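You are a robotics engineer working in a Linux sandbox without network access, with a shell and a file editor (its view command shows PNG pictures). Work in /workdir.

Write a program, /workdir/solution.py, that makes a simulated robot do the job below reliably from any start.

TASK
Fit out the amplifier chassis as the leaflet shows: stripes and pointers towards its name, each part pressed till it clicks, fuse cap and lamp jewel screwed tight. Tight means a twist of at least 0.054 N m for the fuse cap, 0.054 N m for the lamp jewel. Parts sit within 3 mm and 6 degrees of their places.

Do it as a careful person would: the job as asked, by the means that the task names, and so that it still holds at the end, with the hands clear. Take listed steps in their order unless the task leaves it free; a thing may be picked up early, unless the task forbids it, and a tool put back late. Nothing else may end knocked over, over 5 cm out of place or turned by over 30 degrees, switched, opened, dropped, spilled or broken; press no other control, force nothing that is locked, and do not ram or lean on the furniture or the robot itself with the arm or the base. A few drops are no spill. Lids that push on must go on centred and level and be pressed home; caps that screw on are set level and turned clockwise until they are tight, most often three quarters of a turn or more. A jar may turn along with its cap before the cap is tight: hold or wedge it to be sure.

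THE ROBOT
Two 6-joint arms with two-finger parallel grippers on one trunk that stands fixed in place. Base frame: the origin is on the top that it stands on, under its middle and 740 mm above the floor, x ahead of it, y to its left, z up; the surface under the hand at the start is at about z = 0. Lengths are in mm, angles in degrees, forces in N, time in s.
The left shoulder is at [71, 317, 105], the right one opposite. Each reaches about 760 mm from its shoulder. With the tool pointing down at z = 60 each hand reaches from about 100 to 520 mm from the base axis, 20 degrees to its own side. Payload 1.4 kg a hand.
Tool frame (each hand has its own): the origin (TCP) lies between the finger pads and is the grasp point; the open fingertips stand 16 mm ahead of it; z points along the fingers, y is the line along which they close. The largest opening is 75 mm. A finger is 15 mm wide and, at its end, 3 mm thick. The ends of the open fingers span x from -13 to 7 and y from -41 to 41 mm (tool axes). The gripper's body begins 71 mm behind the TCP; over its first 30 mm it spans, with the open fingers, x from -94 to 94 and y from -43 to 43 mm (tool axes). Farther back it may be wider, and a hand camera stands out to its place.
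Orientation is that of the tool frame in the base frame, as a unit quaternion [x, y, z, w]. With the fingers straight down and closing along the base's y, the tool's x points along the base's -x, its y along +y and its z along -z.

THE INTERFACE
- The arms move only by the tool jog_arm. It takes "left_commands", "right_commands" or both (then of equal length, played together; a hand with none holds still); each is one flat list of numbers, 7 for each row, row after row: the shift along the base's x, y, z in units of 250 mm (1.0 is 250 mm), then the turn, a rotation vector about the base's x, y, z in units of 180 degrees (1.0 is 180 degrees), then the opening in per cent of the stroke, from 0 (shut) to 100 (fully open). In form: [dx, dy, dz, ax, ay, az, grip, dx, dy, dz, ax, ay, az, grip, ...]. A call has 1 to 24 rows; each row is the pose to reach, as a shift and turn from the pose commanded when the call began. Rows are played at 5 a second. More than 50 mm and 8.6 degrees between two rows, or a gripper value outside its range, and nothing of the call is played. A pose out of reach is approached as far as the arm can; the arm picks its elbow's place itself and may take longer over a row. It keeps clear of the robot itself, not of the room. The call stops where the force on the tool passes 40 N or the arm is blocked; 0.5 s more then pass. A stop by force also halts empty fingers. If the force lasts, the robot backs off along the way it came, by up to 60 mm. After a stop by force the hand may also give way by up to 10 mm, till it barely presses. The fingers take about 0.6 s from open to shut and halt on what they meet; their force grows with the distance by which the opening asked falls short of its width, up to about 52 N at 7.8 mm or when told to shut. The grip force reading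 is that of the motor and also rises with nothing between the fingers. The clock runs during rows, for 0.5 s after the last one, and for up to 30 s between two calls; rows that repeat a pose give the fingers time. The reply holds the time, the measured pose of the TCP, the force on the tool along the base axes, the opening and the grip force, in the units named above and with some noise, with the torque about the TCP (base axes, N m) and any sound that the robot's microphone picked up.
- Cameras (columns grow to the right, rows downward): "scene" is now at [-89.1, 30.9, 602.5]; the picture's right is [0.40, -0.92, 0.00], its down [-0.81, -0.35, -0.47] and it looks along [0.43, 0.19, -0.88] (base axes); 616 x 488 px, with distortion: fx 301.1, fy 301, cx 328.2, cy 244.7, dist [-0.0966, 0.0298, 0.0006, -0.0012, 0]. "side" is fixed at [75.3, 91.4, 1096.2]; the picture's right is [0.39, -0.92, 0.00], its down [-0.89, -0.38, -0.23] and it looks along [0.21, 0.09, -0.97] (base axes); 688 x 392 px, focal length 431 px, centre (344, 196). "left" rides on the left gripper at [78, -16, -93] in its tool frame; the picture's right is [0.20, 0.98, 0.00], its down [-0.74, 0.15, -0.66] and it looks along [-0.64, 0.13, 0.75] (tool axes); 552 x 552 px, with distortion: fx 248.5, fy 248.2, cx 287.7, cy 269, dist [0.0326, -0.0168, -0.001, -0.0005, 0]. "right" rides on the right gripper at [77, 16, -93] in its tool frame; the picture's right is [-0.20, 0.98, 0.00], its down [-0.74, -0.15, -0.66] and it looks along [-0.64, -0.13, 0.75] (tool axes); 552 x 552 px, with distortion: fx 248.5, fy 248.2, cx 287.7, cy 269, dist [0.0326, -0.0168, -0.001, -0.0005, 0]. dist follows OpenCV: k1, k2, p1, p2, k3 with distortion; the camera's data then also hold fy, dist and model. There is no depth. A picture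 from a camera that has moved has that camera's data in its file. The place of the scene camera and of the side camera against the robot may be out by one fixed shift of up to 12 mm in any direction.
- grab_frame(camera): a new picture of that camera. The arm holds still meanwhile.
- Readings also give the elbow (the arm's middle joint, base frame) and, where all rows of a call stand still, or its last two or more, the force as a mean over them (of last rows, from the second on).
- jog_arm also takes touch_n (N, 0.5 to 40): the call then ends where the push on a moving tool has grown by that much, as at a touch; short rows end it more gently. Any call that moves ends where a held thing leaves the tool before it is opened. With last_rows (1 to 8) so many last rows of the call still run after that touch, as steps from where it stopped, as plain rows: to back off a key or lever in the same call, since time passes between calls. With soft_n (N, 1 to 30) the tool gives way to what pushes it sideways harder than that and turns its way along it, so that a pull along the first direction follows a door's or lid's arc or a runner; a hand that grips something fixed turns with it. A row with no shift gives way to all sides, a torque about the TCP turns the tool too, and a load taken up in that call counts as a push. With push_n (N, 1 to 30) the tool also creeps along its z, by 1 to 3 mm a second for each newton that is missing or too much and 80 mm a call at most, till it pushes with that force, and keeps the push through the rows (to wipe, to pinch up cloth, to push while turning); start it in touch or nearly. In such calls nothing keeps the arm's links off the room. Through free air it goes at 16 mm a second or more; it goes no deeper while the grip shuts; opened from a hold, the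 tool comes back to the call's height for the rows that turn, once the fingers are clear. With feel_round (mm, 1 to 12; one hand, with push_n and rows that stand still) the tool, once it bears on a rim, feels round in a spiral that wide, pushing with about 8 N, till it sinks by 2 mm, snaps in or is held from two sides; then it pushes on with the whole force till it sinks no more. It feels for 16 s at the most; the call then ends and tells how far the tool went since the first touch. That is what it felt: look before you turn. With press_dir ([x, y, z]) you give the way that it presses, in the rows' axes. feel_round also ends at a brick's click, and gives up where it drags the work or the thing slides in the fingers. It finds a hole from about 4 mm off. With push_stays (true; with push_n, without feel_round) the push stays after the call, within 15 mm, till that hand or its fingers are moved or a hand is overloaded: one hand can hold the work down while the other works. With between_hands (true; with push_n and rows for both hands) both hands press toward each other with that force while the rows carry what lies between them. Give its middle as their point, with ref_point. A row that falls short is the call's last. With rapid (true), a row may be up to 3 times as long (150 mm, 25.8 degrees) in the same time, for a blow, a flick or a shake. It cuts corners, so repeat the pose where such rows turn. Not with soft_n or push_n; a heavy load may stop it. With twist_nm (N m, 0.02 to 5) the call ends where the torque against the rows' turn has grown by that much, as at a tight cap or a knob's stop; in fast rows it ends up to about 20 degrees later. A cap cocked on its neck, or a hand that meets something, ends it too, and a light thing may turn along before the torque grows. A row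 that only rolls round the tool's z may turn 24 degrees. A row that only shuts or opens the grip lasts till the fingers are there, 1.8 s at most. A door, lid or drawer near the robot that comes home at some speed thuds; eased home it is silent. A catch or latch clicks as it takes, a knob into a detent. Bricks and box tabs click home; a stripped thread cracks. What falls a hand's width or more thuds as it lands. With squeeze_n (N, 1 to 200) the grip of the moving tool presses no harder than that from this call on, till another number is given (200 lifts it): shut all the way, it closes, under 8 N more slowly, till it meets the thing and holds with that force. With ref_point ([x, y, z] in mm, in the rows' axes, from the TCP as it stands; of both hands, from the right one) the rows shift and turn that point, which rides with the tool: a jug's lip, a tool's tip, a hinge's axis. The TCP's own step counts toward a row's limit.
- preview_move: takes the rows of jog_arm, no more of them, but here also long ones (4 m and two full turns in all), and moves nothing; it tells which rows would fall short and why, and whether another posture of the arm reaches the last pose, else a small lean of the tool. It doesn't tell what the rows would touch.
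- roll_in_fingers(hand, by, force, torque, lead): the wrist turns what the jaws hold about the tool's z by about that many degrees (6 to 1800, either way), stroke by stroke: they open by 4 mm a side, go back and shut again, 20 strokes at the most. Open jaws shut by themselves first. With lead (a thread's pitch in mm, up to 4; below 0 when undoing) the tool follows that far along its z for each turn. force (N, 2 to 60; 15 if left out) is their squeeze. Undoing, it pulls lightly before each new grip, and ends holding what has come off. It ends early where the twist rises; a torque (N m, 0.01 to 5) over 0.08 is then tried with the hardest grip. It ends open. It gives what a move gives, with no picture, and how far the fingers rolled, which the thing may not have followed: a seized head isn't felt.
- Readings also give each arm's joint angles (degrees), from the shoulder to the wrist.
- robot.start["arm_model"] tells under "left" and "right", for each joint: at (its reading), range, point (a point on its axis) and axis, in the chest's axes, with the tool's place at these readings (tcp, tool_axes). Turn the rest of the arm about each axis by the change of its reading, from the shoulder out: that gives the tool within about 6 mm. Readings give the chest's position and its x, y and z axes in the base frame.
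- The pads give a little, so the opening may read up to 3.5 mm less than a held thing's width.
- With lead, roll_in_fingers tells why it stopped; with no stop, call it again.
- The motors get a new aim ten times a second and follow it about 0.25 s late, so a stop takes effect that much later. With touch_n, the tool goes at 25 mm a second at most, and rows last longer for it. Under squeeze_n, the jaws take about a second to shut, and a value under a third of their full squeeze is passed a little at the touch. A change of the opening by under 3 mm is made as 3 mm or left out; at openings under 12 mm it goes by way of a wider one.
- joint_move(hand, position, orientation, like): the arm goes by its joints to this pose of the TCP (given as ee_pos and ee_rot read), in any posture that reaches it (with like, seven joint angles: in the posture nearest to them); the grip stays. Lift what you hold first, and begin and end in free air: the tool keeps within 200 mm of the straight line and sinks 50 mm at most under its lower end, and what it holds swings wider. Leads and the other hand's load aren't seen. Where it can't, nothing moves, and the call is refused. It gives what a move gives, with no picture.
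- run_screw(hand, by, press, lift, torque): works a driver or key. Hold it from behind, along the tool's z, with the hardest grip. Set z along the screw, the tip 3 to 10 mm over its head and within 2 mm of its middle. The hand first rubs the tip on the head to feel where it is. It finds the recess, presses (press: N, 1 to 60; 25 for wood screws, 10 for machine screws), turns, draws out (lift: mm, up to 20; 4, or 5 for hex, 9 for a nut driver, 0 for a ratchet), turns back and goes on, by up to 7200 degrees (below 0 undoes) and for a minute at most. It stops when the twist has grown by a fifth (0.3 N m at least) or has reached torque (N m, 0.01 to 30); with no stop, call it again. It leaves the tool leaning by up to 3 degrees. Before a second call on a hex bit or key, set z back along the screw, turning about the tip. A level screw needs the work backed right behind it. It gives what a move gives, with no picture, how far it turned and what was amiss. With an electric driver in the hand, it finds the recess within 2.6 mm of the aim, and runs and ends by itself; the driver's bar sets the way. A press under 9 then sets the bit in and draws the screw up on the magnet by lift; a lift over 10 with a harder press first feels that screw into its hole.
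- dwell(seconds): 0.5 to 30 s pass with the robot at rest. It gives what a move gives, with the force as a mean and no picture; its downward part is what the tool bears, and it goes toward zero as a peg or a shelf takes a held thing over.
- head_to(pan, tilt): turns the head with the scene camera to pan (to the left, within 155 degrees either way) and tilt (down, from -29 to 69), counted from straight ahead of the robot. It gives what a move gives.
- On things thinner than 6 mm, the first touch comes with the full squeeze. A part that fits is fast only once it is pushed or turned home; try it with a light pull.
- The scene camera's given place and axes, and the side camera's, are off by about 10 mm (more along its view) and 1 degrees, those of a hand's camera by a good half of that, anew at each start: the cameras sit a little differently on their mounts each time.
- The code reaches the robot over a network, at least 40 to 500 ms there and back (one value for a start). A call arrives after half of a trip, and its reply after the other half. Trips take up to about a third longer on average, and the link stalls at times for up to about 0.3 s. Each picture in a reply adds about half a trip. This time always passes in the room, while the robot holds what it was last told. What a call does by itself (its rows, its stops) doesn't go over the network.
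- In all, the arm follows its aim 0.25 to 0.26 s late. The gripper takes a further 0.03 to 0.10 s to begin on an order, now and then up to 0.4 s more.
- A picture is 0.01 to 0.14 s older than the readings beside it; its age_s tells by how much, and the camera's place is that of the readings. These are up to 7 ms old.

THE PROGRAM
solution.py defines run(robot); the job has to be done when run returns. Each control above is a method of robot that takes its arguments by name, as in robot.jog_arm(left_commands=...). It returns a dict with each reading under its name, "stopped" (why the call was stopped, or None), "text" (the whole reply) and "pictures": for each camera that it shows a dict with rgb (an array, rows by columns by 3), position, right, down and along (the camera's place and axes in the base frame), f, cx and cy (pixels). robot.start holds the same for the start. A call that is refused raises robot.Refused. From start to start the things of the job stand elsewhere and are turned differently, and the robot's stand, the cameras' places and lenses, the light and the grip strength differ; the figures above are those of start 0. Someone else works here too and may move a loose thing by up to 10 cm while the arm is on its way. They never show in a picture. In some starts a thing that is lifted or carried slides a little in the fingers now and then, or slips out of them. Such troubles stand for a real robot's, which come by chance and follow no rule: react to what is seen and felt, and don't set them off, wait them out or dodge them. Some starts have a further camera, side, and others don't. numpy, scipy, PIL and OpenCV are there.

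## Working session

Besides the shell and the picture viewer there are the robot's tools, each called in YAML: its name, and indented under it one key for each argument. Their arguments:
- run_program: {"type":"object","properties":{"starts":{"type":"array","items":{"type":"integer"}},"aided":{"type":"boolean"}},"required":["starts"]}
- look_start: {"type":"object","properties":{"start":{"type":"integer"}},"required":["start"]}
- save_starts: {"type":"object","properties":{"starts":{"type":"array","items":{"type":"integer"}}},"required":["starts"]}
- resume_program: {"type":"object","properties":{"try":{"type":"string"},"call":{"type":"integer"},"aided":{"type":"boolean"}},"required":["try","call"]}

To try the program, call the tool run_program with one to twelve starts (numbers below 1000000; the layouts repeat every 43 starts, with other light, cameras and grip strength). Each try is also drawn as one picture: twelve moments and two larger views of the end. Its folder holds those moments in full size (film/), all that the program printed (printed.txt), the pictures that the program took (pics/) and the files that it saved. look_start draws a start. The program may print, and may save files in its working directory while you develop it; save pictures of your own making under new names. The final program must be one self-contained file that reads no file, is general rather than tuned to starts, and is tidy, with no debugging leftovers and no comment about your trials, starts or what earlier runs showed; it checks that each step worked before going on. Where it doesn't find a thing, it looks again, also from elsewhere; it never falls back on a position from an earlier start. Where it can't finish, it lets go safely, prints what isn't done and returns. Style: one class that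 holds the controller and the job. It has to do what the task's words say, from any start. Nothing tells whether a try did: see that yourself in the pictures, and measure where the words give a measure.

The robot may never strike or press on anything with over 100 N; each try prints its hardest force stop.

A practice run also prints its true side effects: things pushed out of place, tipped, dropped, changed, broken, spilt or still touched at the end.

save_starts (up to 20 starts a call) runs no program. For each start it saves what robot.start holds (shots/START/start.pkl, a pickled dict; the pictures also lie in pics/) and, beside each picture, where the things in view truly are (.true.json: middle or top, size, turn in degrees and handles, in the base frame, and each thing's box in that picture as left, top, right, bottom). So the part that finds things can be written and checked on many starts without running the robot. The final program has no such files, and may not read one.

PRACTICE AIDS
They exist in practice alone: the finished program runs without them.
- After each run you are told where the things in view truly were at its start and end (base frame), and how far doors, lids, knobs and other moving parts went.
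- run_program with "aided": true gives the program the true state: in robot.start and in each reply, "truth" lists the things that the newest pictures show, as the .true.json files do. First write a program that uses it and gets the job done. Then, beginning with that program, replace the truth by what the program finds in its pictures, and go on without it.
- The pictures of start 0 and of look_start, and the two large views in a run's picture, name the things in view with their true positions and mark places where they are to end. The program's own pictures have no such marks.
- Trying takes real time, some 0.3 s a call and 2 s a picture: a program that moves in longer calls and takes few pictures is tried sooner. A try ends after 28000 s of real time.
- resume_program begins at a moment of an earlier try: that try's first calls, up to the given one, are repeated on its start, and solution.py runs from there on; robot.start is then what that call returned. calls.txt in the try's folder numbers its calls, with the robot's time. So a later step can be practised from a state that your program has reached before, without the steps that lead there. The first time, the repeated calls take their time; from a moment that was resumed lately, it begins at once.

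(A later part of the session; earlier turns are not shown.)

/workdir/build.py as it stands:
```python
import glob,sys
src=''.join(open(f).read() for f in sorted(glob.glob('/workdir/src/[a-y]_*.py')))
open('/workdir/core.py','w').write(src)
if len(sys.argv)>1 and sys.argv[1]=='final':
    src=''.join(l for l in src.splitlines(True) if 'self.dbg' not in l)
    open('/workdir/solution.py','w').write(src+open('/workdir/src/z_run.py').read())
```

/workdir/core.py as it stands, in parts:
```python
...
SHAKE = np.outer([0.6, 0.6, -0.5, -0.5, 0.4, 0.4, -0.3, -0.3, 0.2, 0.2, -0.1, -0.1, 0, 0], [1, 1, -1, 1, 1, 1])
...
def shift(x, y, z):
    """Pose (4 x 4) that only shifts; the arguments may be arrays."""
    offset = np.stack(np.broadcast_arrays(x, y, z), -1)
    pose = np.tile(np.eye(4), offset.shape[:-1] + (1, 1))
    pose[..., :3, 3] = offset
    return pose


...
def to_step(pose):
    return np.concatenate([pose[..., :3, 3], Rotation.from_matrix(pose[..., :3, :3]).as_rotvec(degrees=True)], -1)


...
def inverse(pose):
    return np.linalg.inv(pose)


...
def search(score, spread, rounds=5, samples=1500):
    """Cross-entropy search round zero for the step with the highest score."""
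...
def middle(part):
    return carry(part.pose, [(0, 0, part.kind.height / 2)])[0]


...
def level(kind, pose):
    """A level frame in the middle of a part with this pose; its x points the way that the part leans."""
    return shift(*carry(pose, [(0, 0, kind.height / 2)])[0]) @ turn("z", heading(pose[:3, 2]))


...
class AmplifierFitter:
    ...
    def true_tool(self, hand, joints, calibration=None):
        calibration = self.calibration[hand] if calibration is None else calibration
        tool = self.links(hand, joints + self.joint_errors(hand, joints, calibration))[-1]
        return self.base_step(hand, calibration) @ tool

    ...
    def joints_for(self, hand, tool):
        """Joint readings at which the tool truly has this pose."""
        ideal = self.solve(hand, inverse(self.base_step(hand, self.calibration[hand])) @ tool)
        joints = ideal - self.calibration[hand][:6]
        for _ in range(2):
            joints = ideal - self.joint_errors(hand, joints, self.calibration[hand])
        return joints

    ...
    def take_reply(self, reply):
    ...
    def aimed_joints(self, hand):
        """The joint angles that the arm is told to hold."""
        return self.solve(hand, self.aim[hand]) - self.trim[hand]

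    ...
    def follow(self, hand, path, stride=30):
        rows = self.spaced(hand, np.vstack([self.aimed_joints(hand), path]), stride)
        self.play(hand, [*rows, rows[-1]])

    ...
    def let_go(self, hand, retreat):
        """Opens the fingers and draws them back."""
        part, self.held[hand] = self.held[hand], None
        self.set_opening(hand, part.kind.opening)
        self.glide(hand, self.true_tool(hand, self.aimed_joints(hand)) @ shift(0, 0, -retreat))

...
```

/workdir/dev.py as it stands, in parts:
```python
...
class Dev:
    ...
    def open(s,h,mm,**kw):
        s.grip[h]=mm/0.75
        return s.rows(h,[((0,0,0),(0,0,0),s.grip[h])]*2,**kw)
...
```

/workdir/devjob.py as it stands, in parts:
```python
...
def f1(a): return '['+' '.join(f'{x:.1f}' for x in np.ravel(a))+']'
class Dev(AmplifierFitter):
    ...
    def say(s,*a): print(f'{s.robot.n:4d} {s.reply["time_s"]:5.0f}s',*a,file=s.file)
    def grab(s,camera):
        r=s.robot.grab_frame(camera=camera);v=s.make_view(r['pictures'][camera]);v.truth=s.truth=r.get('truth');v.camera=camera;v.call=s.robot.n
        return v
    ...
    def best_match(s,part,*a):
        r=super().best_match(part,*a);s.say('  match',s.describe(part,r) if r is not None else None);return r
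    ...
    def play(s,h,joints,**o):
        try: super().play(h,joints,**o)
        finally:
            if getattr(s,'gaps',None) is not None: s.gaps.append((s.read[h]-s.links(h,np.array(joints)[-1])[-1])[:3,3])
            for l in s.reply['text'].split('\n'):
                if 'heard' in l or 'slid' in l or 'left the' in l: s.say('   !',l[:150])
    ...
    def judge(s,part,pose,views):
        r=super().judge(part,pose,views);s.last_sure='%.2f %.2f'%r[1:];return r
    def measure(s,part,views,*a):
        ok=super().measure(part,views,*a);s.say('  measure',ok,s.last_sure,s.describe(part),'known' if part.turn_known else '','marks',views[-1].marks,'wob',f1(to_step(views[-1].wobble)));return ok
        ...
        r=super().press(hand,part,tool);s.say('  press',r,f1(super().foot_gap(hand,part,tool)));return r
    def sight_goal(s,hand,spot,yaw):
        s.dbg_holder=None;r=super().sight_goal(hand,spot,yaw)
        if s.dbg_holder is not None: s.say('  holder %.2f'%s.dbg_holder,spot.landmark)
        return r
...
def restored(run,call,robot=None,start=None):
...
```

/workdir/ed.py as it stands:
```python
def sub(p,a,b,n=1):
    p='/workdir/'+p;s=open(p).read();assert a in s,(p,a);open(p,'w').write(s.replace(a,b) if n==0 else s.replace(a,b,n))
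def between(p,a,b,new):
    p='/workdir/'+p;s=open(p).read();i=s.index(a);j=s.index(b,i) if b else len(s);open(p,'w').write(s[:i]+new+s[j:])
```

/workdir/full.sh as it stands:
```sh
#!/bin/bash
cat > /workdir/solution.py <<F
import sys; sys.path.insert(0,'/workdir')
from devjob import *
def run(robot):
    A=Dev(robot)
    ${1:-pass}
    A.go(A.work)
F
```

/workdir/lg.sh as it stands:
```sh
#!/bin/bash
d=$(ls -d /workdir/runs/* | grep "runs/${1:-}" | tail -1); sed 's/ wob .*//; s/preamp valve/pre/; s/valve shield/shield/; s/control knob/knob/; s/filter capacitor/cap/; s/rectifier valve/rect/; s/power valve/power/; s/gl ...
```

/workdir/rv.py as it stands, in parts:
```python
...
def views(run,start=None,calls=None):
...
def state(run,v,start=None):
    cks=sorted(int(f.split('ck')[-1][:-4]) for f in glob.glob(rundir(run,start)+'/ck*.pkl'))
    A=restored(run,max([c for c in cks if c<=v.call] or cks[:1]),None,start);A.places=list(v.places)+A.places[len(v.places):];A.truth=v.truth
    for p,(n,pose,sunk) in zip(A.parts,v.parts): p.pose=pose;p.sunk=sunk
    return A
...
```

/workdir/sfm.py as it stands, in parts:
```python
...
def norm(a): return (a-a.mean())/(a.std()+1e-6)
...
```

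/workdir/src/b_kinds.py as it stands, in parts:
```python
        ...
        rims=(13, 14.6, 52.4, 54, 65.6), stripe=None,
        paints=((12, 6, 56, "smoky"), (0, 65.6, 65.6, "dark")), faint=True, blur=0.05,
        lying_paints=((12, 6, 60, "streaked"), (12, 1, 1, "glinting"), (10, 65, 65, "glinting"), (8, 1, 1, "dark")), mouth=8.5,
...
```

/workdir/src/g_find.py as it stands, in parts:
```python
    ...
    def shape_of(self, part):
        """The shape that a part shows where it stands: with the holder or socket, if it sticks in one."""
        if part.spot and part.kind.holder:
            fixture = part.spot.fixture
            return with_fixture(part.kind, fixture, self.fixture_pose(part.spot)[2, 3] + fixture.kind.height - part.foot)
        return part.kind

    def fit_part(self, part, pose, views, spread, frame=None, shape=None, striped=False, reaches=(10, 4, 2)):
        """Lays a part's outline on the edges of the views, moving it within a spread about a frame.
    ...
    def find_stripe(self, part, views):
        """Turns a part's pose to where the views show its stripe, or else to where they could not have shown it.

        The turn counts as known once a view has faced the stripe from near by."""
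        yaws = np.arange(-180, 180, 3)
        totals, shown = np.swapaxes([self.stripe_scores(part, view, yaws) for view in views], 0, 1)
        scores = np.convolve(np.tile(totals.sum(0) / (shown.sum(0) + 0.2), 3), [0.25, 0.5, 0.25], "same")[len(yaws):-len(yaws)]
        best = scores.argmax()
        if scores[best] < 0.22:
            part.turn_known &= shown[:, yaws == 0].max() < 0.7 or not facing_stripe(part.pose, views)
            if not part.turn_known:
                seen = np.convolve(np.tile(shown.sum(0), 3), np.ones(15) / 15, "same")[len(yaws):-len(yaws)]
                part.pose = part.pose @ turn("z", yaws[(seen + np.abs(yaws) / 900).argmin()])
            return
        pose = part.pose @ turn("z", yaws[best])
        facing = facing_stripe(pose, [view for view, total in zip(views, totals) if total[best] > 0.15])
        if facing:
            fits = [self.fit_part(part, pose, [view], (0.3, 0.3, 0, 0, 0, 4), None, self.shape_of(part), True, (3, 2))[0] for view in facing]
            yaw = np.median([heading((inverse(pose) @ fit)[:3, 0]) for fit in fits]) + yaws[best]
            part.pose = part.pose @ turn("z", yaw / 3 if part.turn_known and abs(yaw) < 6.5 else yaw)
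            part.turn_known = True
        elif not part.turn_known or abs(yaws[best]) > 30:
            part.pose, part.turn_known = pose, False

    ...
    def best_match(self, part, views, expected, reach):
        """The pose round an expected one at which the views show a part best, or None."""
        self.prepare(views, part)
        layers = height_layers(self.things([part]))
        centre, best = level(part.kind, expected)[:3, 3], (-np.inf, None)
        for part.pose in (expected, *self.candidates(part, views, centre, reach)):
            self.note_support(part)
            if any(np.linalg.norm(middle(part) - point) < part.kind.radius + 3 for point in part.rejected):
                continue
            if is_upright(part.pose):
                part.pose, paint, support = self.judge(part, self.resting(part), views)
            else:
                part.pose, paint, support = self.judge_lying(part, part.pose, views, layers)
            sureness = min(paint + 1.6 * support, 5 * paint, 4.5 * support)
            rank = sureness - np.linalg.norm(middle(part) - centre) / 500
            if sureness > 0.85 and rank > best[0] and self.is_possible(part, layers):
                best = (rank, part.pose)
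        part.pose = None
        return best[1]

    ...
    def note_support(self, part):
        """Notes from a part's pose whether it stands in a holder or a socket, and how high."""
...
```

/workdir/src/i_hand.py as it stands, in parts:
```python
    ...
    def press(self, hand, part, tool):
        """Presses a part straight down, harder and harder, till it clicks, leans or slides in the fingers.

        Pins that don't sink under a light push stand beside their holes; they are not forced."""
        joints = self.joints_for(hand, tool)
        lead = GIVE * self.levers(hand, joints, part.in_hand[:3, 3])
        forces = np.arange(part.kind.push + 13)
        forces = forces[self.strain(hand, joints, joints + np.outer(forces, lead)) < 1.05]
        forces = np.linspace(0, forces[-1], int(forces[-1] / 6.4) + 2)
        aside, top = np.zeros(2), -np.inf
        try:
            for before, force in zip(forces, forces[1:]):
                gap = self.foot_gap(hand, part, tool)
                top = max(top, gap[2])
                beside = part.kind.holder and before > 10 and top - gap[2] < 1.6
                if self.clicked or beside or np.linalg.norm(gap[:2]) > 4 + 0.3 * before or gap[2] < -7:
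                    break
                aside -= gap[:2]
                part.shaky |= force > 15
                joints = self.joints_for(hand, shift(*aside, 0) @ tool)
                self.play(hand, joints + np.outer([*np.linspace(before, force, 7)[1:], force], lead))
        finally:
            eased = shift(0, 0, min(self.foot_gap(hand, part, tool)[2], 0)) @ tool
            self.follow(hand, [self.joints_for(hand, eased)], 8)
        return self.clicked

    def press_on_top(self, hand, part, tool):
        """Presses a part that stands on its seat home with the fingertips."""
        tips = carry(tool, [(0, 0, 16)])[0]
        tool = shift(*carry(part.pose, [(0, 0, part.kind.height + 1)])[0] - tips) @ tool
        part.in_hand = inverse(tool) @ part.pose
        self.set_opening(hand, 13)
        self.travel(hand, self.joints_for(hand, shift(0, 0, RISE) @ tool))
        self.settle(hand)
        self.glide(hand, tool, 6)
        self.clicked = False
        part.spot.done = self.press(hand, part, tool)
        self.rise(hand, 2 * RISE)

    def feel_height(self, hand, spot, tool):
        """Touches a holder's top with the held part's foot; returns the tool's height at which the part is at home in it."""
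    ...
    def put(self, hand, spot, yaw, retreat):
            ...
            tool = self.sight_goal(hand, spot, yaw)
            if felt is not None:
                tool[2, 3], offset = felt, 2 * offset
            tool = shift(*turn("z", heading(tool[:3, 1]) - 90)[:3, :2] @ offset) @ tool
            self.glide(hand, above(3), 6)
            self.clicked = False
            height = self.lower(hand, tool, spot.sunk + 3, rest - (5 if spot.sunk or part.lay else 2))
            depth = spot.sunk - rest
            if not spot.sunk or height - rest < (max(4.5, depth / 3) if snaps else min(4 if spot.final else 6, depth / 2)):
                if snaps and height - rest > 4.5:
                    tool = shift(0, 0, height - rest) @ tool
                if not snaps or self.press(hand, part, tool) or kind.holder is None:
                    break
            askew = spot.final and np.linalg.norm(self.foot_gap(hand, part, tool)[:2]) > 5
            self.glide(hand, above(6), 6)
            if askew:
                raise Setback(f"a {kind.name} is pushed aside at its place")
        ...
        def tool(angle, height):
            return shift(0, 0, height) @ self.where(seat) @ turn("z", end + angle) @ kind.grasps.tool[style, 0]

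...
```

```bash
cd /workdir && cp -r src src_v8 && python3 - <<'E'
from ed import *
sub('src/i_hand.py','''            self.follow(hand, [self.joints_for(hand, eased)], 8)
        return self.clicked
''','''            self.follow(hand, [self.joints_for(hand, eased)], 8)
        if self.clicked and part.kind.holder:
            self.straighten(hand, eased)
        return self.clicked

    def straighten(self, hand, tool):
        """Brings a held part upright again if the push has left it leaning in its socket."""
        aside = np.zeros(3)
        for _ in range(3):
            lean = (self.tool(hand) - tool)[:3, 3] * [1, 1, 0]
            if np.linalg.norm(lean) < 2.2:
                break
            aside -= 0.8 * lean
            self.play(hand, self.joints_for(hand, shift(*aside) @ tool) + SHAKE)
        if aside.any():
            self.follow(hand, [self.joints_for(hand, tool)], 8)
''')
sub('src/g_find.py','''self.fit_part(part, pose, [view], (0.3, 0.3, 0, 0, 0, 4), None, self.shape_of(part), True, (3, 2))[0]''',
 '''self.fit_part(part, pose, [view], (0.5, 0.5, 0, 0, 0, 4), striped=True, reaches=(4, 2))[0]''')
sub('src/g_find.py','''            sureness = min(paint + 1.6 * support, 5 * paint, 4.5 * support)
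''','''            stayed = not part.spot and np.linalg.norm(middle(part) - level(part.kind, part.lost_at[-1])[:3, 3]) < 8
            sureness = min(paint + 1.6 * support, 5 * paint, 4.5 * support) + 0.15 * stayed
''')
sub('src/b_kinds.py','''paints=((12, 6, 56, "smoky"), (0, 65.6, 65.6, "dark")), faint=True, blur=0.05,''','''paints=((12, 6, 56, "smoky"), (0, 65.6, 65.6, "dark")), faint=True, clarity=0.85, blur=0.05,''')
sub('devjob.py','''    def sight_goal(''','''    def straighten(s,hand,tool):
        a=(s.tool(hand)-tool)[:2,3];n=s.robot.n;super().straighten(hand,tool);s.say('  lean',f1(a),'' if n==s.robot.n else f'STRAIGHTENED {s.robot.n-n} '+f1((s.tool(hand)-tool)[:2,3]))
    def sight_goal(''')
E
python3 build.py; grep -n "lost_at" src/*.py | cut -c1-170; cat res.sh
cat > t66.py <<'E'
from rv import *
run,st=53,128
for cs in ([554,558],[640,644],[705,709]):
    V=views(run,st,cs);A=state(run,V[-1],st)
    p=[p for p in A.parts if p.kind.name=='valve shield' and p.pose is None or p.lost_at and p.kind.name=='valve shield'][0]
    P=p.lost_at[-1];p.rejected=[];A.best_match(p,V,P,30);p.pose=P;A.note_support(p);print(A.judge(p,P,V)[1:])
run,st=53,118
V=views(run,st,[321,325,329]);A=state(run,V[-1],st);p=[p for p in A.parts if p.kind.name=='rectifier valve'][0];A.note_support(p);A.measure(p,V)
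E
python3 t66.py
```

```text
src/g_find.py:295:            stayed = not part.spot and np.linalg.norm(middle(part) - level(part.kind, part.lost_at[-1])[:3, 3]) < 8
src/g_find.py:322:        part.lost_at.append(part.pose)
src/g_find.py:329:        last = level(part.kind, part.lost_at[-1])[:3, 3]
src/g_find.py:337:                match = self.best_match(part, views, part.lost_at[-1], 280) if views else None
src/g_find.py:349:        part.rejected, part.lost_at = part.rejected * (len(part.lost_at) > 1), part.lost_at[:1]
src/i_hand.py:41:        part.lost_at, part.rejected, part.tried = [], [], []
src/j_job.py:19:                self.parts.append(SimpleNamespace(kind=kind, slot=slot, pose=None, turn_known=False, lost_at=[], rejected=[], tried=[]))
#!/bin/bash
# res.sh run call [start] [python statements]
cat > /workdir/solution.py <<F
import sys; sys.path.insert(0,'/workdir')
from devjob import *
def run(robot):
    A=restored($((10#$1)),$2,robot,${3:-None});A.count=0
    ${4:-pass}
    A.go(A.fit_out)
F
 542     0s   match valve shield at [-161.0 -208.7 -50.1] yaw -0.4 tilt 0.1 | err [0.1 0.3 -0.1] true yaw -1 tilt 0 foot -50
(np.float32(0.2554821), np.float64(0.3966452994494914))
 616     0s   match valve shield at [-160.7 -209.4 -49.9] yaw -0.4 tilt 0.1 | err [0.4 -0.4 0.1] true yaw -1 tilt 0 foot -50
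(np.float32(0.19317497), np.float64(0.3417954758917137))
 689     0s   match valve shield at [-160.2 -208.9 -50.2] yaw -0.4 tilt 0.0 | err [0.8 0.1 -0.2] true yaw -1 tilt 0 foot -50
(np.float32(0.30024645), np.float64(0.38333170841124475))
 317     0s   measure True 0.22 0.47 rectifier valve at [78.2 310.6 -42.9] yaw 146.7 tilt 0.3 | err [-0.7 -1.2 0.1] true yaw 147 tilt 0 foot -43 known marks 0 wob [0.1 0.1 0.0 -0.0 0.0 -0.0]
```

```bash
cd /workdir && W=170 ./lg.sh '053_start118$' | grep -B16 -A14 "SETBACK the left arm was" | cut -c1-175
```

```text
 167 394s plan power [77.2 230.6 -43] left cost 5.7 tilt 20 az -10 h 69 yaw 0 final 0.2s
 167 394s plan power [77.3 310.6 -43] left cost 6.3 tilt 20 az -10 h 69 yaw 0 final 0.2s
 167 394s PICK left power at [77.2 230.6 -43] yaw -4.6 | err [0.1 0.6 0] T -5 tilt 0 foot -43
 171 404s m True 0.73 0.48 power at [77.2 230.5 -43.1] yaw -4.6 | err [0.2 0.5 -0.1] T -5 tilt 0 foot -43 known marks 0
 175 413s m True 0.67 0.39 power at [77.4 230.4 -43] yaw -4.6 | err [0.3 0.4 0] T -5 tilt 0 foot -43 known marks 0
 178 420s opening 28.1
 178 420s PUT [0 -28 0] yaw 0
 181 427s held power at [-0.5 -27.2 38.1] yaw 0.1 tilt 0.2 | err [0.5 -0.4 0.1] T 0 tilt 0 foot 37 sup 0.78 0.72 apart 0.8 marks 8
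 185 437s held power at [-0.2 -27.7 17.6] yaw -0.5 | err [-0.3 0.2 0.6] T 0 tilt 0 foot 17 sup 0.79 0.74 apart 0.9 marks 6
 187 443s lower [0.5 -0.3 10.2] F [0.8 -1 3.4]
 187 443s gap [0.5 -0.3 10.2] F [0.8 -1 3.4]
 188 445s gap [0.1 0 5.3] F [-1.5 1.4 6.4]
 189 447s gap [-0.7 0.1 3.7] F [-1.3 1.1 12.6]
 190 449s gap [-0.4 1 2.1] F [-1 1.6 18.7]
 191 450s ! heard: snap
 191 450s gap [-0.1 -0.1 -0.4] F [0.2 0.1 0.1]
 192 452s SETBACK the left arm was stopped: stopped in row 4 (left hand): the force on the tool passed its limit at 40 N (the readings are from after the stop); the comma
 192 452s === seat 2 power cpu 70
 193 454s PUT [-0.1 390.5 -43] yaw 350
 194 459s ! heard: pop
 197 469s settle [-1.2 0.1 -2] [-0.9 -1 -0.8] [-1 0.4 -0.2] q [-18.4 0.5 107.3 59.7 78.7 -38.7]
 198 469s held power at [-1.1 391 -7] yaw -10.1 tilt 0.4 | err [1 -0.3 0] T -10 tilt 1 foot -7 sup 0.51 0.45 apart 0.8 marks 0
 198 469s holder 0.72 left
 200 478s lower [3.5 0.1 10.6] F [0 -0.6 4.6]
 201 480s felt -0.7
 204 485s held power at [1.6 388.3 -26] yaw -9.8 tilt 0.4 | err [0.3 0.4 0] T -10 tilt 0 foot -26 sup 0.45 0.39 apart 0.4 marks 0
 204 485s holder 0.68 left
 206 494s lower [2.8 0.5 -0.7] F [0.2 1.2 2.5]
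 211 499s m True 0.69 0.46 power at [1.1 390.7 -43] yaw -9.8 | err [-0.9 -0.3 0] T -10 tilt 0 foot -43 known marks 0
 211 499s plan power [1.1 390.7 -43] left cost 7 tilt 20 az -20 h 55 yaw 0 final 0.2s
 211 499s plan power [77.3 310.7 -43] left cost 7.2 tilt 20 az -20 h 69 yaw 0 final 0.2s
```

```bash
cd /workdir && W=170 ./lg.sh '053_start120$' | grep -B14 -A12 "SETBACK a rect\|SETBACK the left" | cut -c1-175
```

```text
 295 744s felt -5
 298 750s held rect at [78 230.7 -29.8] yaw -30 tilt 0.2 | err [-1 -3.1 1.2] T -131 tilt 6 foot -33 sup 0.42 0.36 apart 1 marks 5
 298 750s holder 0.39 left
 300 759s lower [9.1 -4.1 16.2] F [-1.4 -3.8 3.1]
 304 766s held rect at [78.5 231.6 -29.5] yaw -30.3 tilt 0.2 | err [0.4 -4.5 1.5] T -132 tilt 7 foot -34 sup 0.38 0.32 apart 1.8 marks 4
 304 766s holder 0.53 left
 306 775s lower [9.7 -3.3 16] F [1.1 -0.7 3.2]
 310 782s held rect at [75.4 237.4 -38.3] yaw -30.1 tilt 0.2 | err [2.6 -5.6 -6.3] T -132 tilt 13 foot -37 sup 0.25 0.28 apart 5.2 SLID [-1.2 -0.1 -7.2 0.1 0.3 0] marks 3
 310 782s holder 0.00 left
 312 792s lower [4.3 -0.8 6.3] F [0.1 0.2 2]
 316 799s held rect at [76.2 234.1 -38.7] yaw -30.3 tilt 1.9 | err [2.4 -4.9 -7.7] T -133 tilt 23 foot -36 sup 0.19 0.29 apart 8.3 SLID [-6.7 1.2 -1 0.3 1.7 0] marks 4
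 316 799s holder 0.00 left
 318 808s lower [4.7 -0.9 5.7] F [-0.5 -1.5 1.5]
 323 814s m False 0.19 0.24 rect at [78.1 230.9 -43] yaw -30 | err [-27.1 26.7 25] T 78 tilt 101 foot -49 marks 9
 323 814s SETBACK a rect did not stay where it was put
 323 814s === seat 4 rect cpu 98
 323 814s LOCATE rect [78.1 230.9 -43]
 332 833s match rect at [70.7 242.2 -8.3] yaw 121.5 tilt 99.7 head -47 | err [-1.6 2.6 2.5] T 78 tilt 101 foot -49
 341 854s match rect at [71.6 241.3 -10.1] yaw 118.6 tilt 98.2 head -48 | err [-1.2 1 1.9] T 78 tilt 101 foot -49
 341 854s plan rect [71.6 241.3 -10.1] left cost 42.9 tilt 110 az -180 h 62 yaw 0 via [12.6 325 -29.8] 2.0s
 341 854s PICK left rect at [71.6 241.3 -10.1] yaw 118.6 tilt 98.2 head -48 | err [-1.2 1 1.9] T 78 tilt 101 foot -49
 346 875s m True 0.45 0.42 rect at [71.7 243 -11] yaw 117.5 tilt 97.8 head -49 | err [-1.4 2.5 1.4] T 78 tilt 101 foot -49 marks 0
 350 885s m True 0.30 0.43 rect at [69.4 242.6 -12.3] yaw 118.1 tilt 97 head -47 | err [-2.4 3.1 0.7] T 78 tilt 101 foot -49 marks 0
 354 894s m True 0.28 0.45 rect at [69 242.8 -12.3] yaw 118.3 tilt 97 head -47 | err [-2.7 3.4 0.7] T 78 tilt 101 foot -49 marks 0
 357 900s opening 37.3
 357 900s PUT [12.6 325 -29.8] yaw -0
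 362 918s settle [1.2 -0.9 -2.6] [0.7 -0.3 -1.1] [-0.3 0.4 -0.4] q [-39.2 35.8 80.1 70.3 110.6 -64.5]
 363 918s held rect at [13.2 325.6 -6] yaw 142.7 tilt 86 head 149 | err [3.1 -2.4 -0.6] T -29 tilt 90 foot -25 sup 0.30 0.28 apart 1.4 marks 0
 367 932s settle [-0.4 0.7 1.6] [0.4 -1 -0.8] [0 0.4 1.1] q [-39.3 37 82.4 67 110.6 -64.2]
 368 932s held rect at [12.4 325.7 -24.4] yaw 146.3 tilt 85.8 head 150 | err [3.2 -1.5 0.2] T -28 tilt 89 foot -44 sup 0.37 0.31 apart 2 marks 0
 370 939s lower [0.1 1.5 -0.1] F [1.6 0 1.7]
 375 945s m True 0.50 0.39 rect at [12.7 325.9 -30.5] yaw 148.8 tilt 83.3 head 149 | err [2.2 -0.7 1.3] T -8 tilt 86 foot -52 marks 0
 375 945s === seat 4 rect cpu 118
 375 945s plan rect [12.7 325.9 -30.5] left cost 21.7 tilt 50 az -190 h 69 yaw 330 via [78.2 231.5 -43] 0.5s
 375 945s PICK left rect at [12.7 325.9 -30.5] yaw 148.8 tilt 83.3 head 149 | err [2.2 -0.7 1.3] T -8 tilt 86 foot -52
 379 955s m True 0.27 0.57 rect at [13.3 325.1 -29.9] yaw 149.1 tilt 84.9 head 149 | err [2.5 -1.6 0.5] T -8 tilt 86 foot -52 marks 0
 383 965s m True 0.09 0.46 rect at [12.3 326.1 -29.7] yaw 147.7 tilt 85.5 head 148 | err [2.1 0.2 0.1] T -8 tilt 86 foot -52 marks 0
 386 971s m True 0.10 0.46 rect at [11.1 325.1 -29] yaw 146.6 tilt 86.2 head 147 | err [1.3 0 0.2] T -8 tilt 86 foot -52 marks 0
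 390 979s opening 37.6
 390 979s PUT [78.5 231.5 -43] yaw 330
 391 981s ! stopped in row 6 (left hand): the held thing left the tool; the commanded pose is now the md one
 391 981s SETBACK the left arm was stopped: stopped in row 6 (left hand): the held thing left the tool; the commanded pose is now the md one
 391 981s === seat 4 rect cpu 119
 391 981s LOCATE rect [31.4 324.7 95.2]
 399 997s match None
 403 1009s match rect at [-96.5 495.4 -39.3] yaw -64.2 tilt 69.9 head -67 | err [-0.9 1.9 0.5] T 120 tilt 70 foot -63
 412 1035s match rect at [-96.7 494 -38] yaw -67.9 tilt 70 head -67 | err [-1 0.5 1.7] T 120 tilt 70 foot -63
 412 1035s plan rect [-96.7 494 -38] left cost 21.5 tilt 50 az -180 h 69 yaw 310 via [78.1 231.1 -43] 0.5s
 412 1035s PICK left rect at [-96.7 494 -38] yaw -67.9 tilt 70 head -67 | err [-1 0.5 1.7] T 120 tilt 70 foot -63
 416 1053s m True 0.44 0.39 rect at [-94.3 495.3 -38] yaw -69.4 tilt 71.2 head -69 | err [0.4 1 0.7] T 120 tilt 70 foot -63 marks 0
 419 1060s m True 0.12 0.54 rect at [-94.8 496 -37.9] yaw -69.8 tilt 70.7 head -69 | err [-0.5 1.7 1.3] T 120 tilt 70 foot -63 marks 0
 423 1069s m True 0.13 0.54 rect at [-93.6 494.5 -38.2] yaw -69.5 tilt 70.3 head -69 | err [0.9 0.4 1.3] T 120 tilt 70 foot -63 marks 0
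 427 1076s opening 37.6
 427 1076s PUT [78.1 231.3 -43] yaw 309
```

```bash
cd /workdir && python3 - <<'E'
import glob,re
out=[]
for d in sorted(glob.glob('runs/0[345]*_start*')):
    if int(d[5:8])<36: continue
    try: L=open(d+'/log.txt').read().split('\n')
    except Exception: continue
    z=None
    for i,l in enumerate(L):
        if m:=re.search(r'PUT \[(.*?)\]',l): z=float(m[1].split()[2])
        if (m:=re.search(r' lower \[(.*?)\]',l)) and z is not None and -44<z<-40 and i+1<len(L) and 'measure' in L[i+1]:
            g=[float(x) for x in m[1].split()];t=re.search(r'tilt (\d+) foot (\S+)',L[i+1])
            out.append((g[2],d[5:],l.split()[0],g[:2],t and t.groups()))
out.sort();print(len(out),[o[0] for o in out][::6]);print(*out[-14:],sep='\n')
E
W=170 ./lg.sh '053_start120$' | awk '$1>=262 && $1<=296' | cut -c1-175
```

```text
81 [-2.5, -1.4, -1.0, -0.9, -0.8, -0.8, -0.6, -0.6, -0.5, -0.3, -0.3, -0.1, 0.1, 0.6]
(-0.1, '038_start18', '199', [1.9, 2.0], ('0', '-43'))
(-0.1, '038_start42', '292', [3.6, 2.3], ('0', '-43'))
(-0.0, '037_start20', '242', [1.7, -1.5], ('0', '-43'))
(-0.0, '051_start106', '203', [0.5, -0.9], ('0', '-43'))
(0.0, '053_start128', '341', [0.2, 3.0], ('0', '-43'))
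(0.1, '037_start34', '278', [3.6, 1.2], ('0', '-43'))
(0.1, '040_start90', '295', [5.3, 1.3], ('0', '-43'))
(0.3, '040_start90', '357', [-0.5, 0.3], ('0', '-43'))
(0.3, '049_start101', '425', [2.6, -0.9], ('0', '-41'))
(0.4, '047_start104', '331', [1.4, 0.8], ('0', '-41'))
(0.5, '047_start104', '207', [1.0, 2.8], ('0', '-43'))
(0.6, '052_start112', '203', [0.8, -1.9], ('0', '-43'))
(1.2, '037_start28', '318', [3.9, 4.1], ('0', '-43'))
(5.7, '053_start120', '318', [4.7, -0.9], ('101', '-49'))
 262 656s gap [0.3 0.7 4.3] F [-1 0.5 8]
 263 658s gap [-0.1 1.1 2.9] F [-0.7 -0.5 13.2]
 264 660s gap [-0.3 1.3 1.4] F [1.6 0 19.2]
 265 662s ! heard: snap
 265 662s gap [-3.3 1.7 -4.1] F [0.6 0.2 21.9]
 265 662s gap [-3.3 1.7 -4.1] F [0.6 0.2 21.9]
 266 665s press True [0.2 1 -0.6]
 268 669s === seat 4 rect cpu 88
 268 669s plan rect [97.8 467.4 -20.6] left cost 27.8 tilt 50 az -190 h 93 yaw 330 via [76.9 230.4 -43] 0.5s
 268 669s PICK left rect at [97.8 467.4 -20.6] yaw 1.5 tilt 89.9 head -80 | err [-1.8 0.1 4.5] T 71 tilt 95 foot -51
 273 686s settle [-2 1 -2.8] [1 -0.7 1] [-0.1 0 0.7] q [-28.6 55.4 36 79.7 128.8 69.4]
 274 686s m True 0.42 0.53 rect at [99.2 468 -19.5] yaw 92.9 tilt 93.5 head -79 | err [0.3 0.9 2.4] T 71 tilt 95 foot -51 marks 0
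 278 699s settle [0.6 -0.2 2.1] [0.4 0.5 1.5] [-0.3 0.1 -0.7] q [-31.4 53.9 50.6 63 132.1 66.1]
 279 699s m True 0.10 0.50 rect at [99.3 471.5 -22.5] yaw 88.1 tilt 92.3 head -80 | err [0.1 4.3 0.6] T 71 tilt 95 foot -51 marks 0
 283 712s settle [1.7 -0.5 1] [0 -0.9 1] [-1.2 1.3 1] q [-32.3 54 49.9 63.1 130.8 64.8]
 284 712s m True 0.03 0.51 rect at [98.8 471.3 -23.7] yaw 83.1 tilt 91.5 head -79 | err [-0.2 4.2 0] T 71 tilt 95 foot -51 marks 0
 287 718s opening 31
 287 718s PUT [77 230.3 -43] yaw 330
 291 734s settle [-1.2 1.2 -4.8] [-0.4 -0.2 -2.5] [0.7 1 -0.5] q [-53.1 22.7 95.3 61.4 38.8 89.6]
 292 734s held rect at [77 230.6 -8.3] yaw -29.7 tilt 0.4 | err [-0.8 -3.2 0.7] T -131 tilt 6 foot -12 sup 0.36 0.36 apart 2.4 marks 6
 292 734s holder 0.36 left
 294 743s lower [2.7 1.7 6.3] F [0.9 -0.5 -1.4]
 295 744s felt -5
```

```bash
cd /workdir && python3 - <<'E'
from ed import *
sub('src/i_hand.py','min(4 if spot.final else 6, depth / 2)','min(4, depth / 2)')
sub('src/i_hand.py','''force], lead))
        finally:
''','''force], lead))
        except Setback:
            if not self.clicked:
                raise
        finally:
''')
E
python3 build.py; ./res.sh 53 246 119 "A.stop_after=4"
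```

```text
(no output)
```

resume_program:
  try: "053_start119"
  call: 246
  aided: true

```text
start 119: the program ran to its end; ended at 641 s after 27 calls; force stops 0; side effects: none; picture: runs/054_start119/film.png
truly, at the start (base frame, mm): filter capacitor middle [344.0, 624.0, 21.0], turned -173.0 degrees; filter capacitor middle [340.0, 430.0, 44.0], turned -80.0 degrees; rectifier valve middle [417.0, 590.0, 56.0], turned -83.0 degrees; power valve middle [417.0, 510.0, 51.0], turned -97.0 degrees; power valve middle [417.0, 430.0, 51.0], turned -95.0 degrees; preamp valve middle [263.0, 590.0, 38.0], turned -81.0 degrees; preamp valve middle [263.0, 510.0, 38.0], turned -102.0 degrees; preamp valve middle [263.0, 430.0, 38.0], turned -82.0 degrees; valve shield middle [417.0, -30.0, 37.0], turned -83.0 degrees; valve shield middle [417.0, -110.0, 37.0], turned -91.0 degrees; valve shield middle [417.0, -190.0, 37.0], turned -95.0 degrees; control knob middle [340.0, -30.0, 15.0], turned -95.0 degrees; control knob middle [340.0, -110.0, 15.0], turned -96.0 degrees; control knob middle [340.0, -190.0, 15.0], turned -91.0 degrees; fuse cap middle [263.0, -110.0, 18.0], turned -90.0 degrees; lamp jewel middle [263.0, -190.0, 15.0], turned -90.0 degrees
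truly, at the end (base frame, mm): filter capacitor middle [413.0, 231.0, 87.0], turned -90.0 degrees; filter capacitor middle [413.0, 169.0, 87.0], turned -90.0 degrees; rectifier valve middle [341.0, 308.0, 99.0], turned -90.0 degrees; power valve middle [341.0, 240.0, 94.0], turned -90.0 degrees; power valve middle [340.0, 172.0, 94.0], turned -90.0 degrees; preamp valve middle [263.0, 510.0, 38.0], turned -102.0 degrees; preamp valve middle [263.0, 430.0, 38.0], turned -82.0 degrees; valve shield middle [417.0, -30.0, 37.0], turned -83.0 degrees; valve shield middle [417.0, -110.0, 37.0], turned -91.0 degrees; valve shield middle [417.0, -190.0, 37.0], turned -95.0 degrees; control knob middle [340.0, -30.0, 15.0], turned -95.0 degrees; control knob middle [340.0, -110.0, 15.0], turned -96.0 degrees; control knob middle [340.0, -190.0, 15.0], turned -91.0 degrees; fuse cap middle [263.0, -110.0, 18.0], turned -90.0 degrees; lamp jewel middle [263.0, -190.0, 15.0], turned -90.0 degrees; amplifier chassis middle [340.0, 200.0, 54.0], turned -90.0 degrees
done 5
```

```bash
cd /workdir && ./lg.sh 054 | tail -14 | cut -c1-150
```

```text
 264 620s held rect at [0 108.8 17.9] yaw 0.5 | err [-0.1 -0.2 -0.1] T 0 tilt 0 foot 17 sup 0.81 0.75 apart 0.6 marks 4
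 266 626s lower [1.1 0.1 10.8] F [-1.1 0.2 3.8]
 266 626s gap [1.1 0.1 10.8] F [-1.1 0.2 3.8]
 267 628s gap [0.3 -0.6 6.2] F [-1.8 -0.9 7.4]
 268 630s gap [0.1 -0.2 5.3] F [-0.4 -0.3 13.4]
 269 632s gap [1.8 0.3 3.2] F [-1.2 -1.1 19.1]
 270 635s ! heard: snap
 270 635s gap [0.3 0.3 -2.7] F [-1.9 -0.6 21.1]
 270 635s gap [0.3 0.3 -2.7] F [-1.9 -0.6 21.1]
 271 637s lean [1.5 0.5] 
 271 637s press True [2.4 0.5 0.5]
 273 641s === seat 5 pre cpu 3
 273 641s exit
 273 641s done 5 cpu 3
```

```bash
cd /workdir && cat > solution.py <<'F'
import sys; sys.path.insert(0,'/workdir')
from devjob import *
def run(robot):
    A=restored(53,246,robot,119);A.take_reply(robot.start);h='left'
    A.opening[h]=0;A.held[h]=[p for p in A.parts if p.kind.name=='rectifier valve'][0]
    A.trim[h]=np.zeros(6);A.aim[h]=shift(-4.8,0.7,-0.8)@A.read[h]
    A.straighten(h,A.true_tool(h,A.aimed_joints(h)))
    A.let_go(h,50);A.grab(h);print([t for t in A.truth if 'rect' in t['name']]);print(open('log.txt').read())
F
```

```text
(no output)
```

resume_program:
  try: "053_start119"
  call: 273
  aided: true

```text
start 119: the program ran to its end; ended at 660 s after 7 calls; force stops 0; side effects: none; picture: runs/055_start119/film.png
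truly, at the start (base frame, mm): filter capacitor middle [344.0, 624.0, 21.0], turned -173.0 degrees; filter capacitor middle [340.0, 430.0, 44.0], turned -80.0 degrees; rectifier valve middle [417.0, 590.0, 56.0], turned -83.0 degrees; power valve middle [417.0, 510.0, 51.0], turned -97.0 degrees; power valve middle [417.0, 430.0, 51.0], turned -95.0 degrees; preamp valve middle [263.0, 590.0, 38.0], turned -81.0 degrees; preamp valve middle [263.0, 510.0, 38.0], turned -102.0 degrees; preamp valve middle [263.0, 430.0, 38.0], turned -82.0 degrees; valve shield middle [417.0, -30.0, 37.0], turned -83.0 degrees; valve shield middle [417.0, -110.0, 37.0], turned -91.0 degrees; valve shield middle [417.0, -190.0, 37.0], turned -95.0 degrees; control knob middle [340.0, -30.0, 15.0], turned -95.0 degrees; control knob middle [340.0, -110.0, 15.0], turned -96.0 degrees; control knob middle [340.0, -190.0, 15.0], turned -91.0 degrees; fuse cap middle [263.0, -110.0, 18.0], turned -90.0 degrees; lamp jewel middle [263.0, -190.0, 15.0], turned -90.0 degrees
truly, at the end (base frame, mm): filter capacitor middle [413.0, 231.0, 87.0], turned -90.0 degrees; filter capacitor middle [413.0, 169.0, 87.0], turned -90.0 degrees; rectifier valve middle [342.0, 309.0, 100.0], turned -91.0 degrees; power valve middle [341.0, 240.0, 94.0], turned -90.0 degrees; power valve middle [340.0, 172.0, 94.0], turned -90.0 degrees; preamp valve middle [263.0, 590.0, 38.0], turned -80.0 degrees; preamp valve middle [263.0, 510.0, 38.0], turned -102.0 degrees; preamp valve middle [263.0, 430.0, 38.0], turned -82.0 degrees; valve shield middle [417.0, -30.0, 37.0], turned -83.0 degrees; valve shield middle [417.0, -110.0, 37.0], turned -91.0 degrees; valve shield middle [417.0, -190.0, 37.0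], turned -95.0 degrees; control knob middle [340.0, -30.0, 15.0], turned -95.0 degrees; control knob middle [340.0, -110.0, 15.0], turned -96.0 degrees; control knob middle [340.0, -190.0, 15.0], turned -91.0 degrees; fuse cap middle [263.0, -110.0, 18.0], turned -90.0 degrees; lamp jewel middle [263.0, -190.0, 15.0], turned -90.0 degrees
[{'name': 'rectifier valve', 'centre': [342.0, 309.0, 100.0], 'size': [39.0, 39.0, 98.0], 'yaw': -91.0, 'tilt': 3, 'foot_top_z': [49.0, 150.0]}]
 250   656s   lean [4.8 -0.8] STRAIGHTENED 4 [4.0 -0.1]
```

```bash
cd /workdir && cat > solution.py <<'F'
import sys; sys.path.insert(0,'/workdir')
from devjob import *
def run(robot):
    A=restored(53,246,robot,119);A.take_reply(robot.start);h='left'
    A.opening[h]=0;A.held[h]=[p for p in A.parts if p.kind.name=='rectifier valve'][0]
    A.trim[h]=np.zeros(6);A.aim[h]=shift(-4.8,0.7,-0.8)@A.read[h]
    tool=A.true_tool(h,A.aimed_joints(h))
    def show(x):
        A.grab(h);t=[t for t in A.truth if 'rect' in t['name']][0];print(x,f1(to_step(A.tool(h)@inverse(tool))[3:]),f1((A.tool(h)-tool)[:3,3]),f1(A.reply[h+'_contact_force']),t['centre'],t['tilt'])
    show('start')
    for x in (-4,-8,-12,-16,-20,-8,0):
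        A.follow(h,[A.joints_for(h,shift(x,0,0)@tool)],8);A.play(h,A.aimed_joints(h)+SHAKE);show(x)
    A.let_go(h,50);show('end')
F
```

```text
(no output)
```

resume_program:
  try: "053_start119"
  call: 273
  aided: true

```text
start 119: the program ran to its end; ended at 685 s after 25 calls; force stops 0; side effects: none; picture: runs/056_start119/film.png
truly, at the start (base frame, mm): filter capacitor middle [344.0, 624.0, 21.0], turned -173.0 degrees; filter capacitor middle [340.0, 430.0, 44.0], turned -80.0 degrees; rectifier valve middle [417.0, 590.0, 56.0], turned -83.0 degrees; power valve middle [417.0, 510.0, 51.0], turned -97.0 degrees; power valve middle [417.0, 430.0, 51.0], turned -95.0 degrees; preamp valve middle [263.0, 590.0, 38.0], turned -81.0 degrees; preamp valve middle [263.0, 510.0, 38.0], turned -102.0 degrees; preamp valve middle [263.0, 430.0, 38.0], turned -82.0 degrees; valve shield middle [417.0, -30.0, 37.0], turned -83.0 degrees; valve shield middle [417.0, -110.0, 37.0], turned -91.0 degrees; valve shield middle [417.0, -190.0, 37.0], turned -95.0 degrees; control knob middle [340.0, -30.0, 15.0], turned -95.0 degrees; control knob middle [340.0, -110.0, 15.0], turned -96.0 degrees; control knob middle [340.0, -190.0, 15.0], turned -91.0 degrees; fuse cap middle [263.0, -110.0, 18.0], turned -90.0 degrees; lamp jewel middle [263.0, -190.0, 15.0], turned -90.0 degrees
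truly, at the end (base frame, mm): filter capacitor middle [413.0, 231.0, 87.0], turned -90.0 degrees; filter capacitor middle [413.0, 169.0, 87.0], turned -90.0 degrees; rectifier valve middle [339.0, 309.0, 100.0], turned -90.0 degrees; power valve middle [341.0, 240.0, 94.0], turned -90.0 degrees; power valve middle [340.0, 172.0, 94.0], turned -90.0 degrees; preamp valve middle [263.0, 590.0, 38.0], turned -80.0 degrees; preamp valve middle [263.0, 510.0, 38.0], turned -102.0 degrees; preamp valve middle [263.0, 430.0, 38.0], turned -82.0 degrees; valve shield middle [417.0, -30.0, 37.0], turned -83.0 degrees; valve shield middle [417.0, -110.0, 37.0], turned -91.0 degrees; valve shield middle [417.0, -190.0, 37.0], turned -95.0 degrees; control knob middle [340.0, -30.0, 15.0], turned -95.0 degrees; control knob middle [340.0, -110.0, 15.0], turned -96.0 degrees; control knob middle [340.0, -190.0, 15.0], turned -91.0 degrees; fuse cap middle [263.0, -110.0, 18.0], turned -90.0 degrees; lamp jewel middle [263.0, -190.0, 15.0], turned -90.0 degrees
start [-0.0 0.0 -0.0] [4.8 -0.8 0.8] [0.1 0.3 0.3] [343.0, 308.0, 100.0] 4
-4 [0.0 -0.3 0.0] [3.8 0.0 0.8] [0.1 0.0 0.3] [343.0, 308.0, 100.0] 3
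-8 [-0.1 -0.8 -0.2] [3.2 -0.3 0.9] [1.6 0.8 -0.6] [342.0, 309.0, 100.0] 2
-12 [0.1 -1.6 0.0] [2.0 -0.7 1.2] [1.8 0.0 -1.1] [341.0, 308.0, 100.0] 1
-16 [0.1 -1.8 0.0] [-0.4 -0.0 1.1] [2.0 0.2 -0.7] [339.0, 309.0, 100.0] 2
-20 [0.1 -2.0 0.1] [-3.2 1.0 1.4] [3.2 -1.4 -0.5] [337.0, 309.0, 100.0] 4
-8 [0.2 -0.2 0.4] [-1.4 0.8 1.2] [0.9 -0.9 0.3] [338.0, 309.0, 100.0] 3
0 [0.2 1.3 0.5] [0.8 0.8 1.5] [-0.3 -0.1 3.6] [339.0, 309.0, 100.0] 2
end [0.2 1.6 0.2] [-16.4 3.8 42.4] [-0.4 -0.3 -1.2] [339.0, 309.0, 100.0] 2
```

```bash
cd /workdir && python3 - <<'E'
from ed import *
sub('src/i_hand.py','''        for _ in range(3):
            lean = (self.tool(hand) - tool)[:3, 3] * [1, 1, 0]
            if np.linalg.norm(lean) < 2.2:
                break
            aside -= 0.8 * lean
''','''        for _ in range(7):
            lean = (self.tool(hand) - tool)[:3, 3] * [1, 1, 0]
            if np.linalg.norm(lean) < (1.3 if aside.any() else 2.5):
                break
            aside -= lean
''')
E
python3 build.py
cat > solution.py <<'F'
import sys; sys.path.insert(0,'/workdir')
from devjob import *
def run(robot):
    A=restored(53,246,robot,119);A.take_reply(robot.start);h='left'
    A.opening[h]=0;A.held[h]=[p for p in A.parts if p.kind.name=='rectifier valve'][0]
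    A.trim[h]=np.zeros(6);A.aim[h]=shift(-4.8,0.7,-0.8)@A.read[h]
    A.straighten(h,A.true_tool(h,A.aimed_joints(h)))
    A.let_go(h,50);A.grab(h);print([t for t in A.truth if 'rect' in t['name']]);print(open('log.txt').read())
F
```

```text
(no output)
```

resume_program:
  try: "053_start119"
  call: 273
  aided: true

```text
start 119: the program ran to its end; ended at 664 s after 8 calls; force stops 0; side effects: none; picture: runs/057_start119/film.png
truly, at the start (base frame, mm): filter capacitor middle [344.0, 624.0, 21.0], turned -173.0 degrees; filter capacitor middle [340.0, 430.0, 44.0], turned -80.0 degrees; rectifier valve middle [417.0, 590.0, 56.0], turned -83.0 degrees; power valve middle [417.0, 510.0, 51.0], turned -97.0 degrees; power valve middle [417.0, 430.0, 51.0], turned -95.0 degrees; preamp valve middle [263.0, 590.0, 38.0], turned -81.0 degrees; preamp valve middle [263.0, 510.0, 38.0], turned -102.0 degrees; preamp valve middle [263.0, 430.0, 38.0], turned -82.0 degrees; valve shield middle [417.0, -30.0, 37.0], turned -83.0 degrees; valve shield middle [417.0, -110.0, 37.0], turned -91.0 degrees; valve shield middle [417.0, -190.0, 37.0], turned -95.0 degrees; control knob middle [340.0, -30.0, 15.0], turned -95.0 degrees; control knob middle [340.0, -110.0, 15.0], turned -96.0 degrees; control knob middle [340.0, -190.0, 15.0], turned -91.0 degrees; fuse cap middle [263.0, -110.0, 18.0], turned -90.0 degrees; lamp jewel middle [263.0, -190.0, 15.0], turned -90.0 degrees
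truly, at the end (base frame, mm): filter capacitor middle [413.0, 231.0, 87.0], turned -90.0 degrees; filter capacitor middle [413.0, 169.0, 87.0], turned -90.0 degrees; rectifier valve middle [342.0, 309.0, 100.0], turned -91.0 degrees; power valve middle [341.0, 240.0, 94.0], turned -90.0 degrees; power valve middle [340.0, 172.0, 94.0], turned -90.0 degrees; preamp valve middle [263.0, 590.0, 38.0], turned -80.0 degrees; preamp valve middle [263.0, 510.0, 38.0], turned -102.0 degrees; preamp valve middle [263.0, 430.0, 38.0], turned -82.0 degrees; valve shield middle [417.0, -30.0, 37.0], turned -83.0 degrees; valve shield middle [417.0, -110.0, 37.0], turned -91.0 degrees; valve shield middle [417.0, -190.0, 37.0], turned -95.0 degrees; control knob middle [340.0, -30.0, 15.0], turned -95.0 degrees; control knob middle [340.0, -110.0, 15.0], turned -96.0 degrees; control knob middle [340.0, -190.0, 15.0], turned -91.0 degrees; fuse cap middle [263.0, -110.0, 18.0], turned -90.0 degrees; lamp jewel middle [263.0, -190.0, 15.0], turned -90.0 degrees
[{'name': 'rectifier valve', 'centre': [342.0, 309.0, 100.0], 'size': [39.0, 39.0, 98.0], 'yaw': -91.0, 'tilt': 2, 'foot_top_z': [50.0, 150.0]}]
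 251   660s   lean [4.8 -0.8] STRAIGHTENED 5 [3.0 -0.3]
```

```bash
cd /workdir && python3 - <<'E'
from ed import *
between('src/i_hand.py','''        for _ in range(7):
            lean =''','''
    def press_on_top''','''        for _ in range(4):
            lean = (self.tool(hand) - tool)[:3, 3] * [1, 1, 0]
            if np.linalg.norm(lean) < 2.4:
                break
            aside -= 1.5 * lean
            for pose in (shift(*aside) @ tool, tool):
                self.follow(hand, [self.joints_for(hand, pose)], 8)
                self.play(hand, self.aimed_joints(hand) + SHAKE)
''')
E
python3 build.py; grep -n -A16 "def straighten" src/i_hand.py
```

```text
151:    def straighten(self, hand, tool):
152-        """Brings a held part upright again if the push has left it leaning in its socket."""
153-        aside = np.zeros(3)
154-        for _ in range(4):
155-            lean = (self.tool(hand) - tool)[:3, 3] * [1, 1, 0]
156-            if np.linalg.norm(lean) < 2.4:
157-                break
158-            aside -= 1.5 * lean
159-            for pose in (shift(*aside) @ tool, tool):
160-                self.follow(hand, [self.joints_for(hand, pose)], 8)
161-                self.play(hand, self.aimed_joints(hand) + SHAKE)
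162-
163-    def press_on_top(self, hand, part, tool):
164-        """Presses a part that stands on its seat home with the fingertips."""
165-        tips = carry(tool, [(0, 0, 16)])[0]
166-        tool = shift(*carry(part.pose, [(0, 0, part.kind.height + 1)])[0] - tips) @ tool
167-        part.in_hand = inverse(tool) @ part.pose
```

resume_program:
  try: "053_start119"
  call: 273
  aided: true

```text
start 119: the program ran to its end; ended at 679 s after 15 calls; force stops 0; side effects: none; picture: runs/058_start119/film.png
truly, at the start (base frame, mm): filter capacitor middle [344.0, 624.0, 21.0], turned -173.0 degrees; filter capacitor middle [340.0, 430.0, 44.0], turned -80.0 degrees; rectifier valve middle [417.0, 590.0, 56.0], turned -83.0 degrees; power valve middle [417.0, 510.0, 51.0], turned -97.0 degrees; power valve middle [417.0, 430.0, 51.0], turned -95.0 degrees; preamp valve middle [263.0, 590.0, 38.0], turned -81.0 degrees; preamp valve middle [263.0, 510.0, 38.0], turned -102.0 degrees; preamp valve middle [263.0, 430.0, 38.0], turned -82.0 degrees; valve shield middle [417.0, -30.0, 37.0], turned -83.0 degrees; valve shield middle [417.0, -110.0, 37.0], turned -91.0 degrees; valve shield middle [417.0, -190.0, 37.0], turned -95.0 degrees; control knob middle [340.0, -30.0, 15.0], turned -95.0 degrees; control knob middle [340.0, -110.0, 15.0], turned -96.0 degrees; control knob middle [340.0, -190.0, 15.0], turned -91.0 degrees; fuse cap middle [263.0, -110.0, 18.0], turned -90.0 degrees; lamp jewel middle [263.0, -190.0, 15.0], turned -90.0 degrees
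truly, at the end (base frame, mm): filter capacitor middle [413.0, 231.0, 87.0], turned -90.0 degrees; filter capacitor middle [413.0, 169.0, 87.0], turned -90.0 degrees; rectifier valve middle [339.0, 309.0, 100.0], turned -90.0 degrees; power valve middle [341.0, 240.0, 94.0], turned -90.0 degrees; power valve middle [340.0, 172.0, 94.0], turned -90.0 degrees; preamp valve middle [263.0, 590.0, 38.0], turned -80.0 degrees; preamp valve middle [263.0, 510.0, 38.0], turned -102.0 degrees; preamp valve middle [263.0, 430.0, 38.0], turned -82.0 degrees; valve shield middle [417.0, -30.0, 37.0], turned -83.0 degrees; valve shield middle [417.0, -110.0, 37.0], turned -91.0 degrees; valve shield middle [417.0, -190.0, 37.0], turned -95.0 degrees; control knob middle [340.0, -30.0, 15.0], turned -95.0 degrees; control knob middle [340.0, -110.0, 15.0], turned -96.0 degrees; control knob middle [340.0, -190.0, 15.0], turned -91.0 degrees; fuse cap middle [263.0, -110.0, 18.0], turned -90.0 degrees; lamp jewel middle [263.0, -190.0, 15.0], turned -90.0 degrees
[{'name': 'rectifier valve', 'centre': [339.0, 309.0, 100.0], 'size': [39.0, 39.0, 98.0], 'yaw': -90.0, 'tilt': 2, 'foot_top_z': [50.0, 150.0]}]
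 258   675s   lean [4.8 -0.8] STRAIGHTENED 12 [0.4 1.0]
```

```bash
cd /workdir && ./full.sh "A.most=12"
```

```text
(no output)
```

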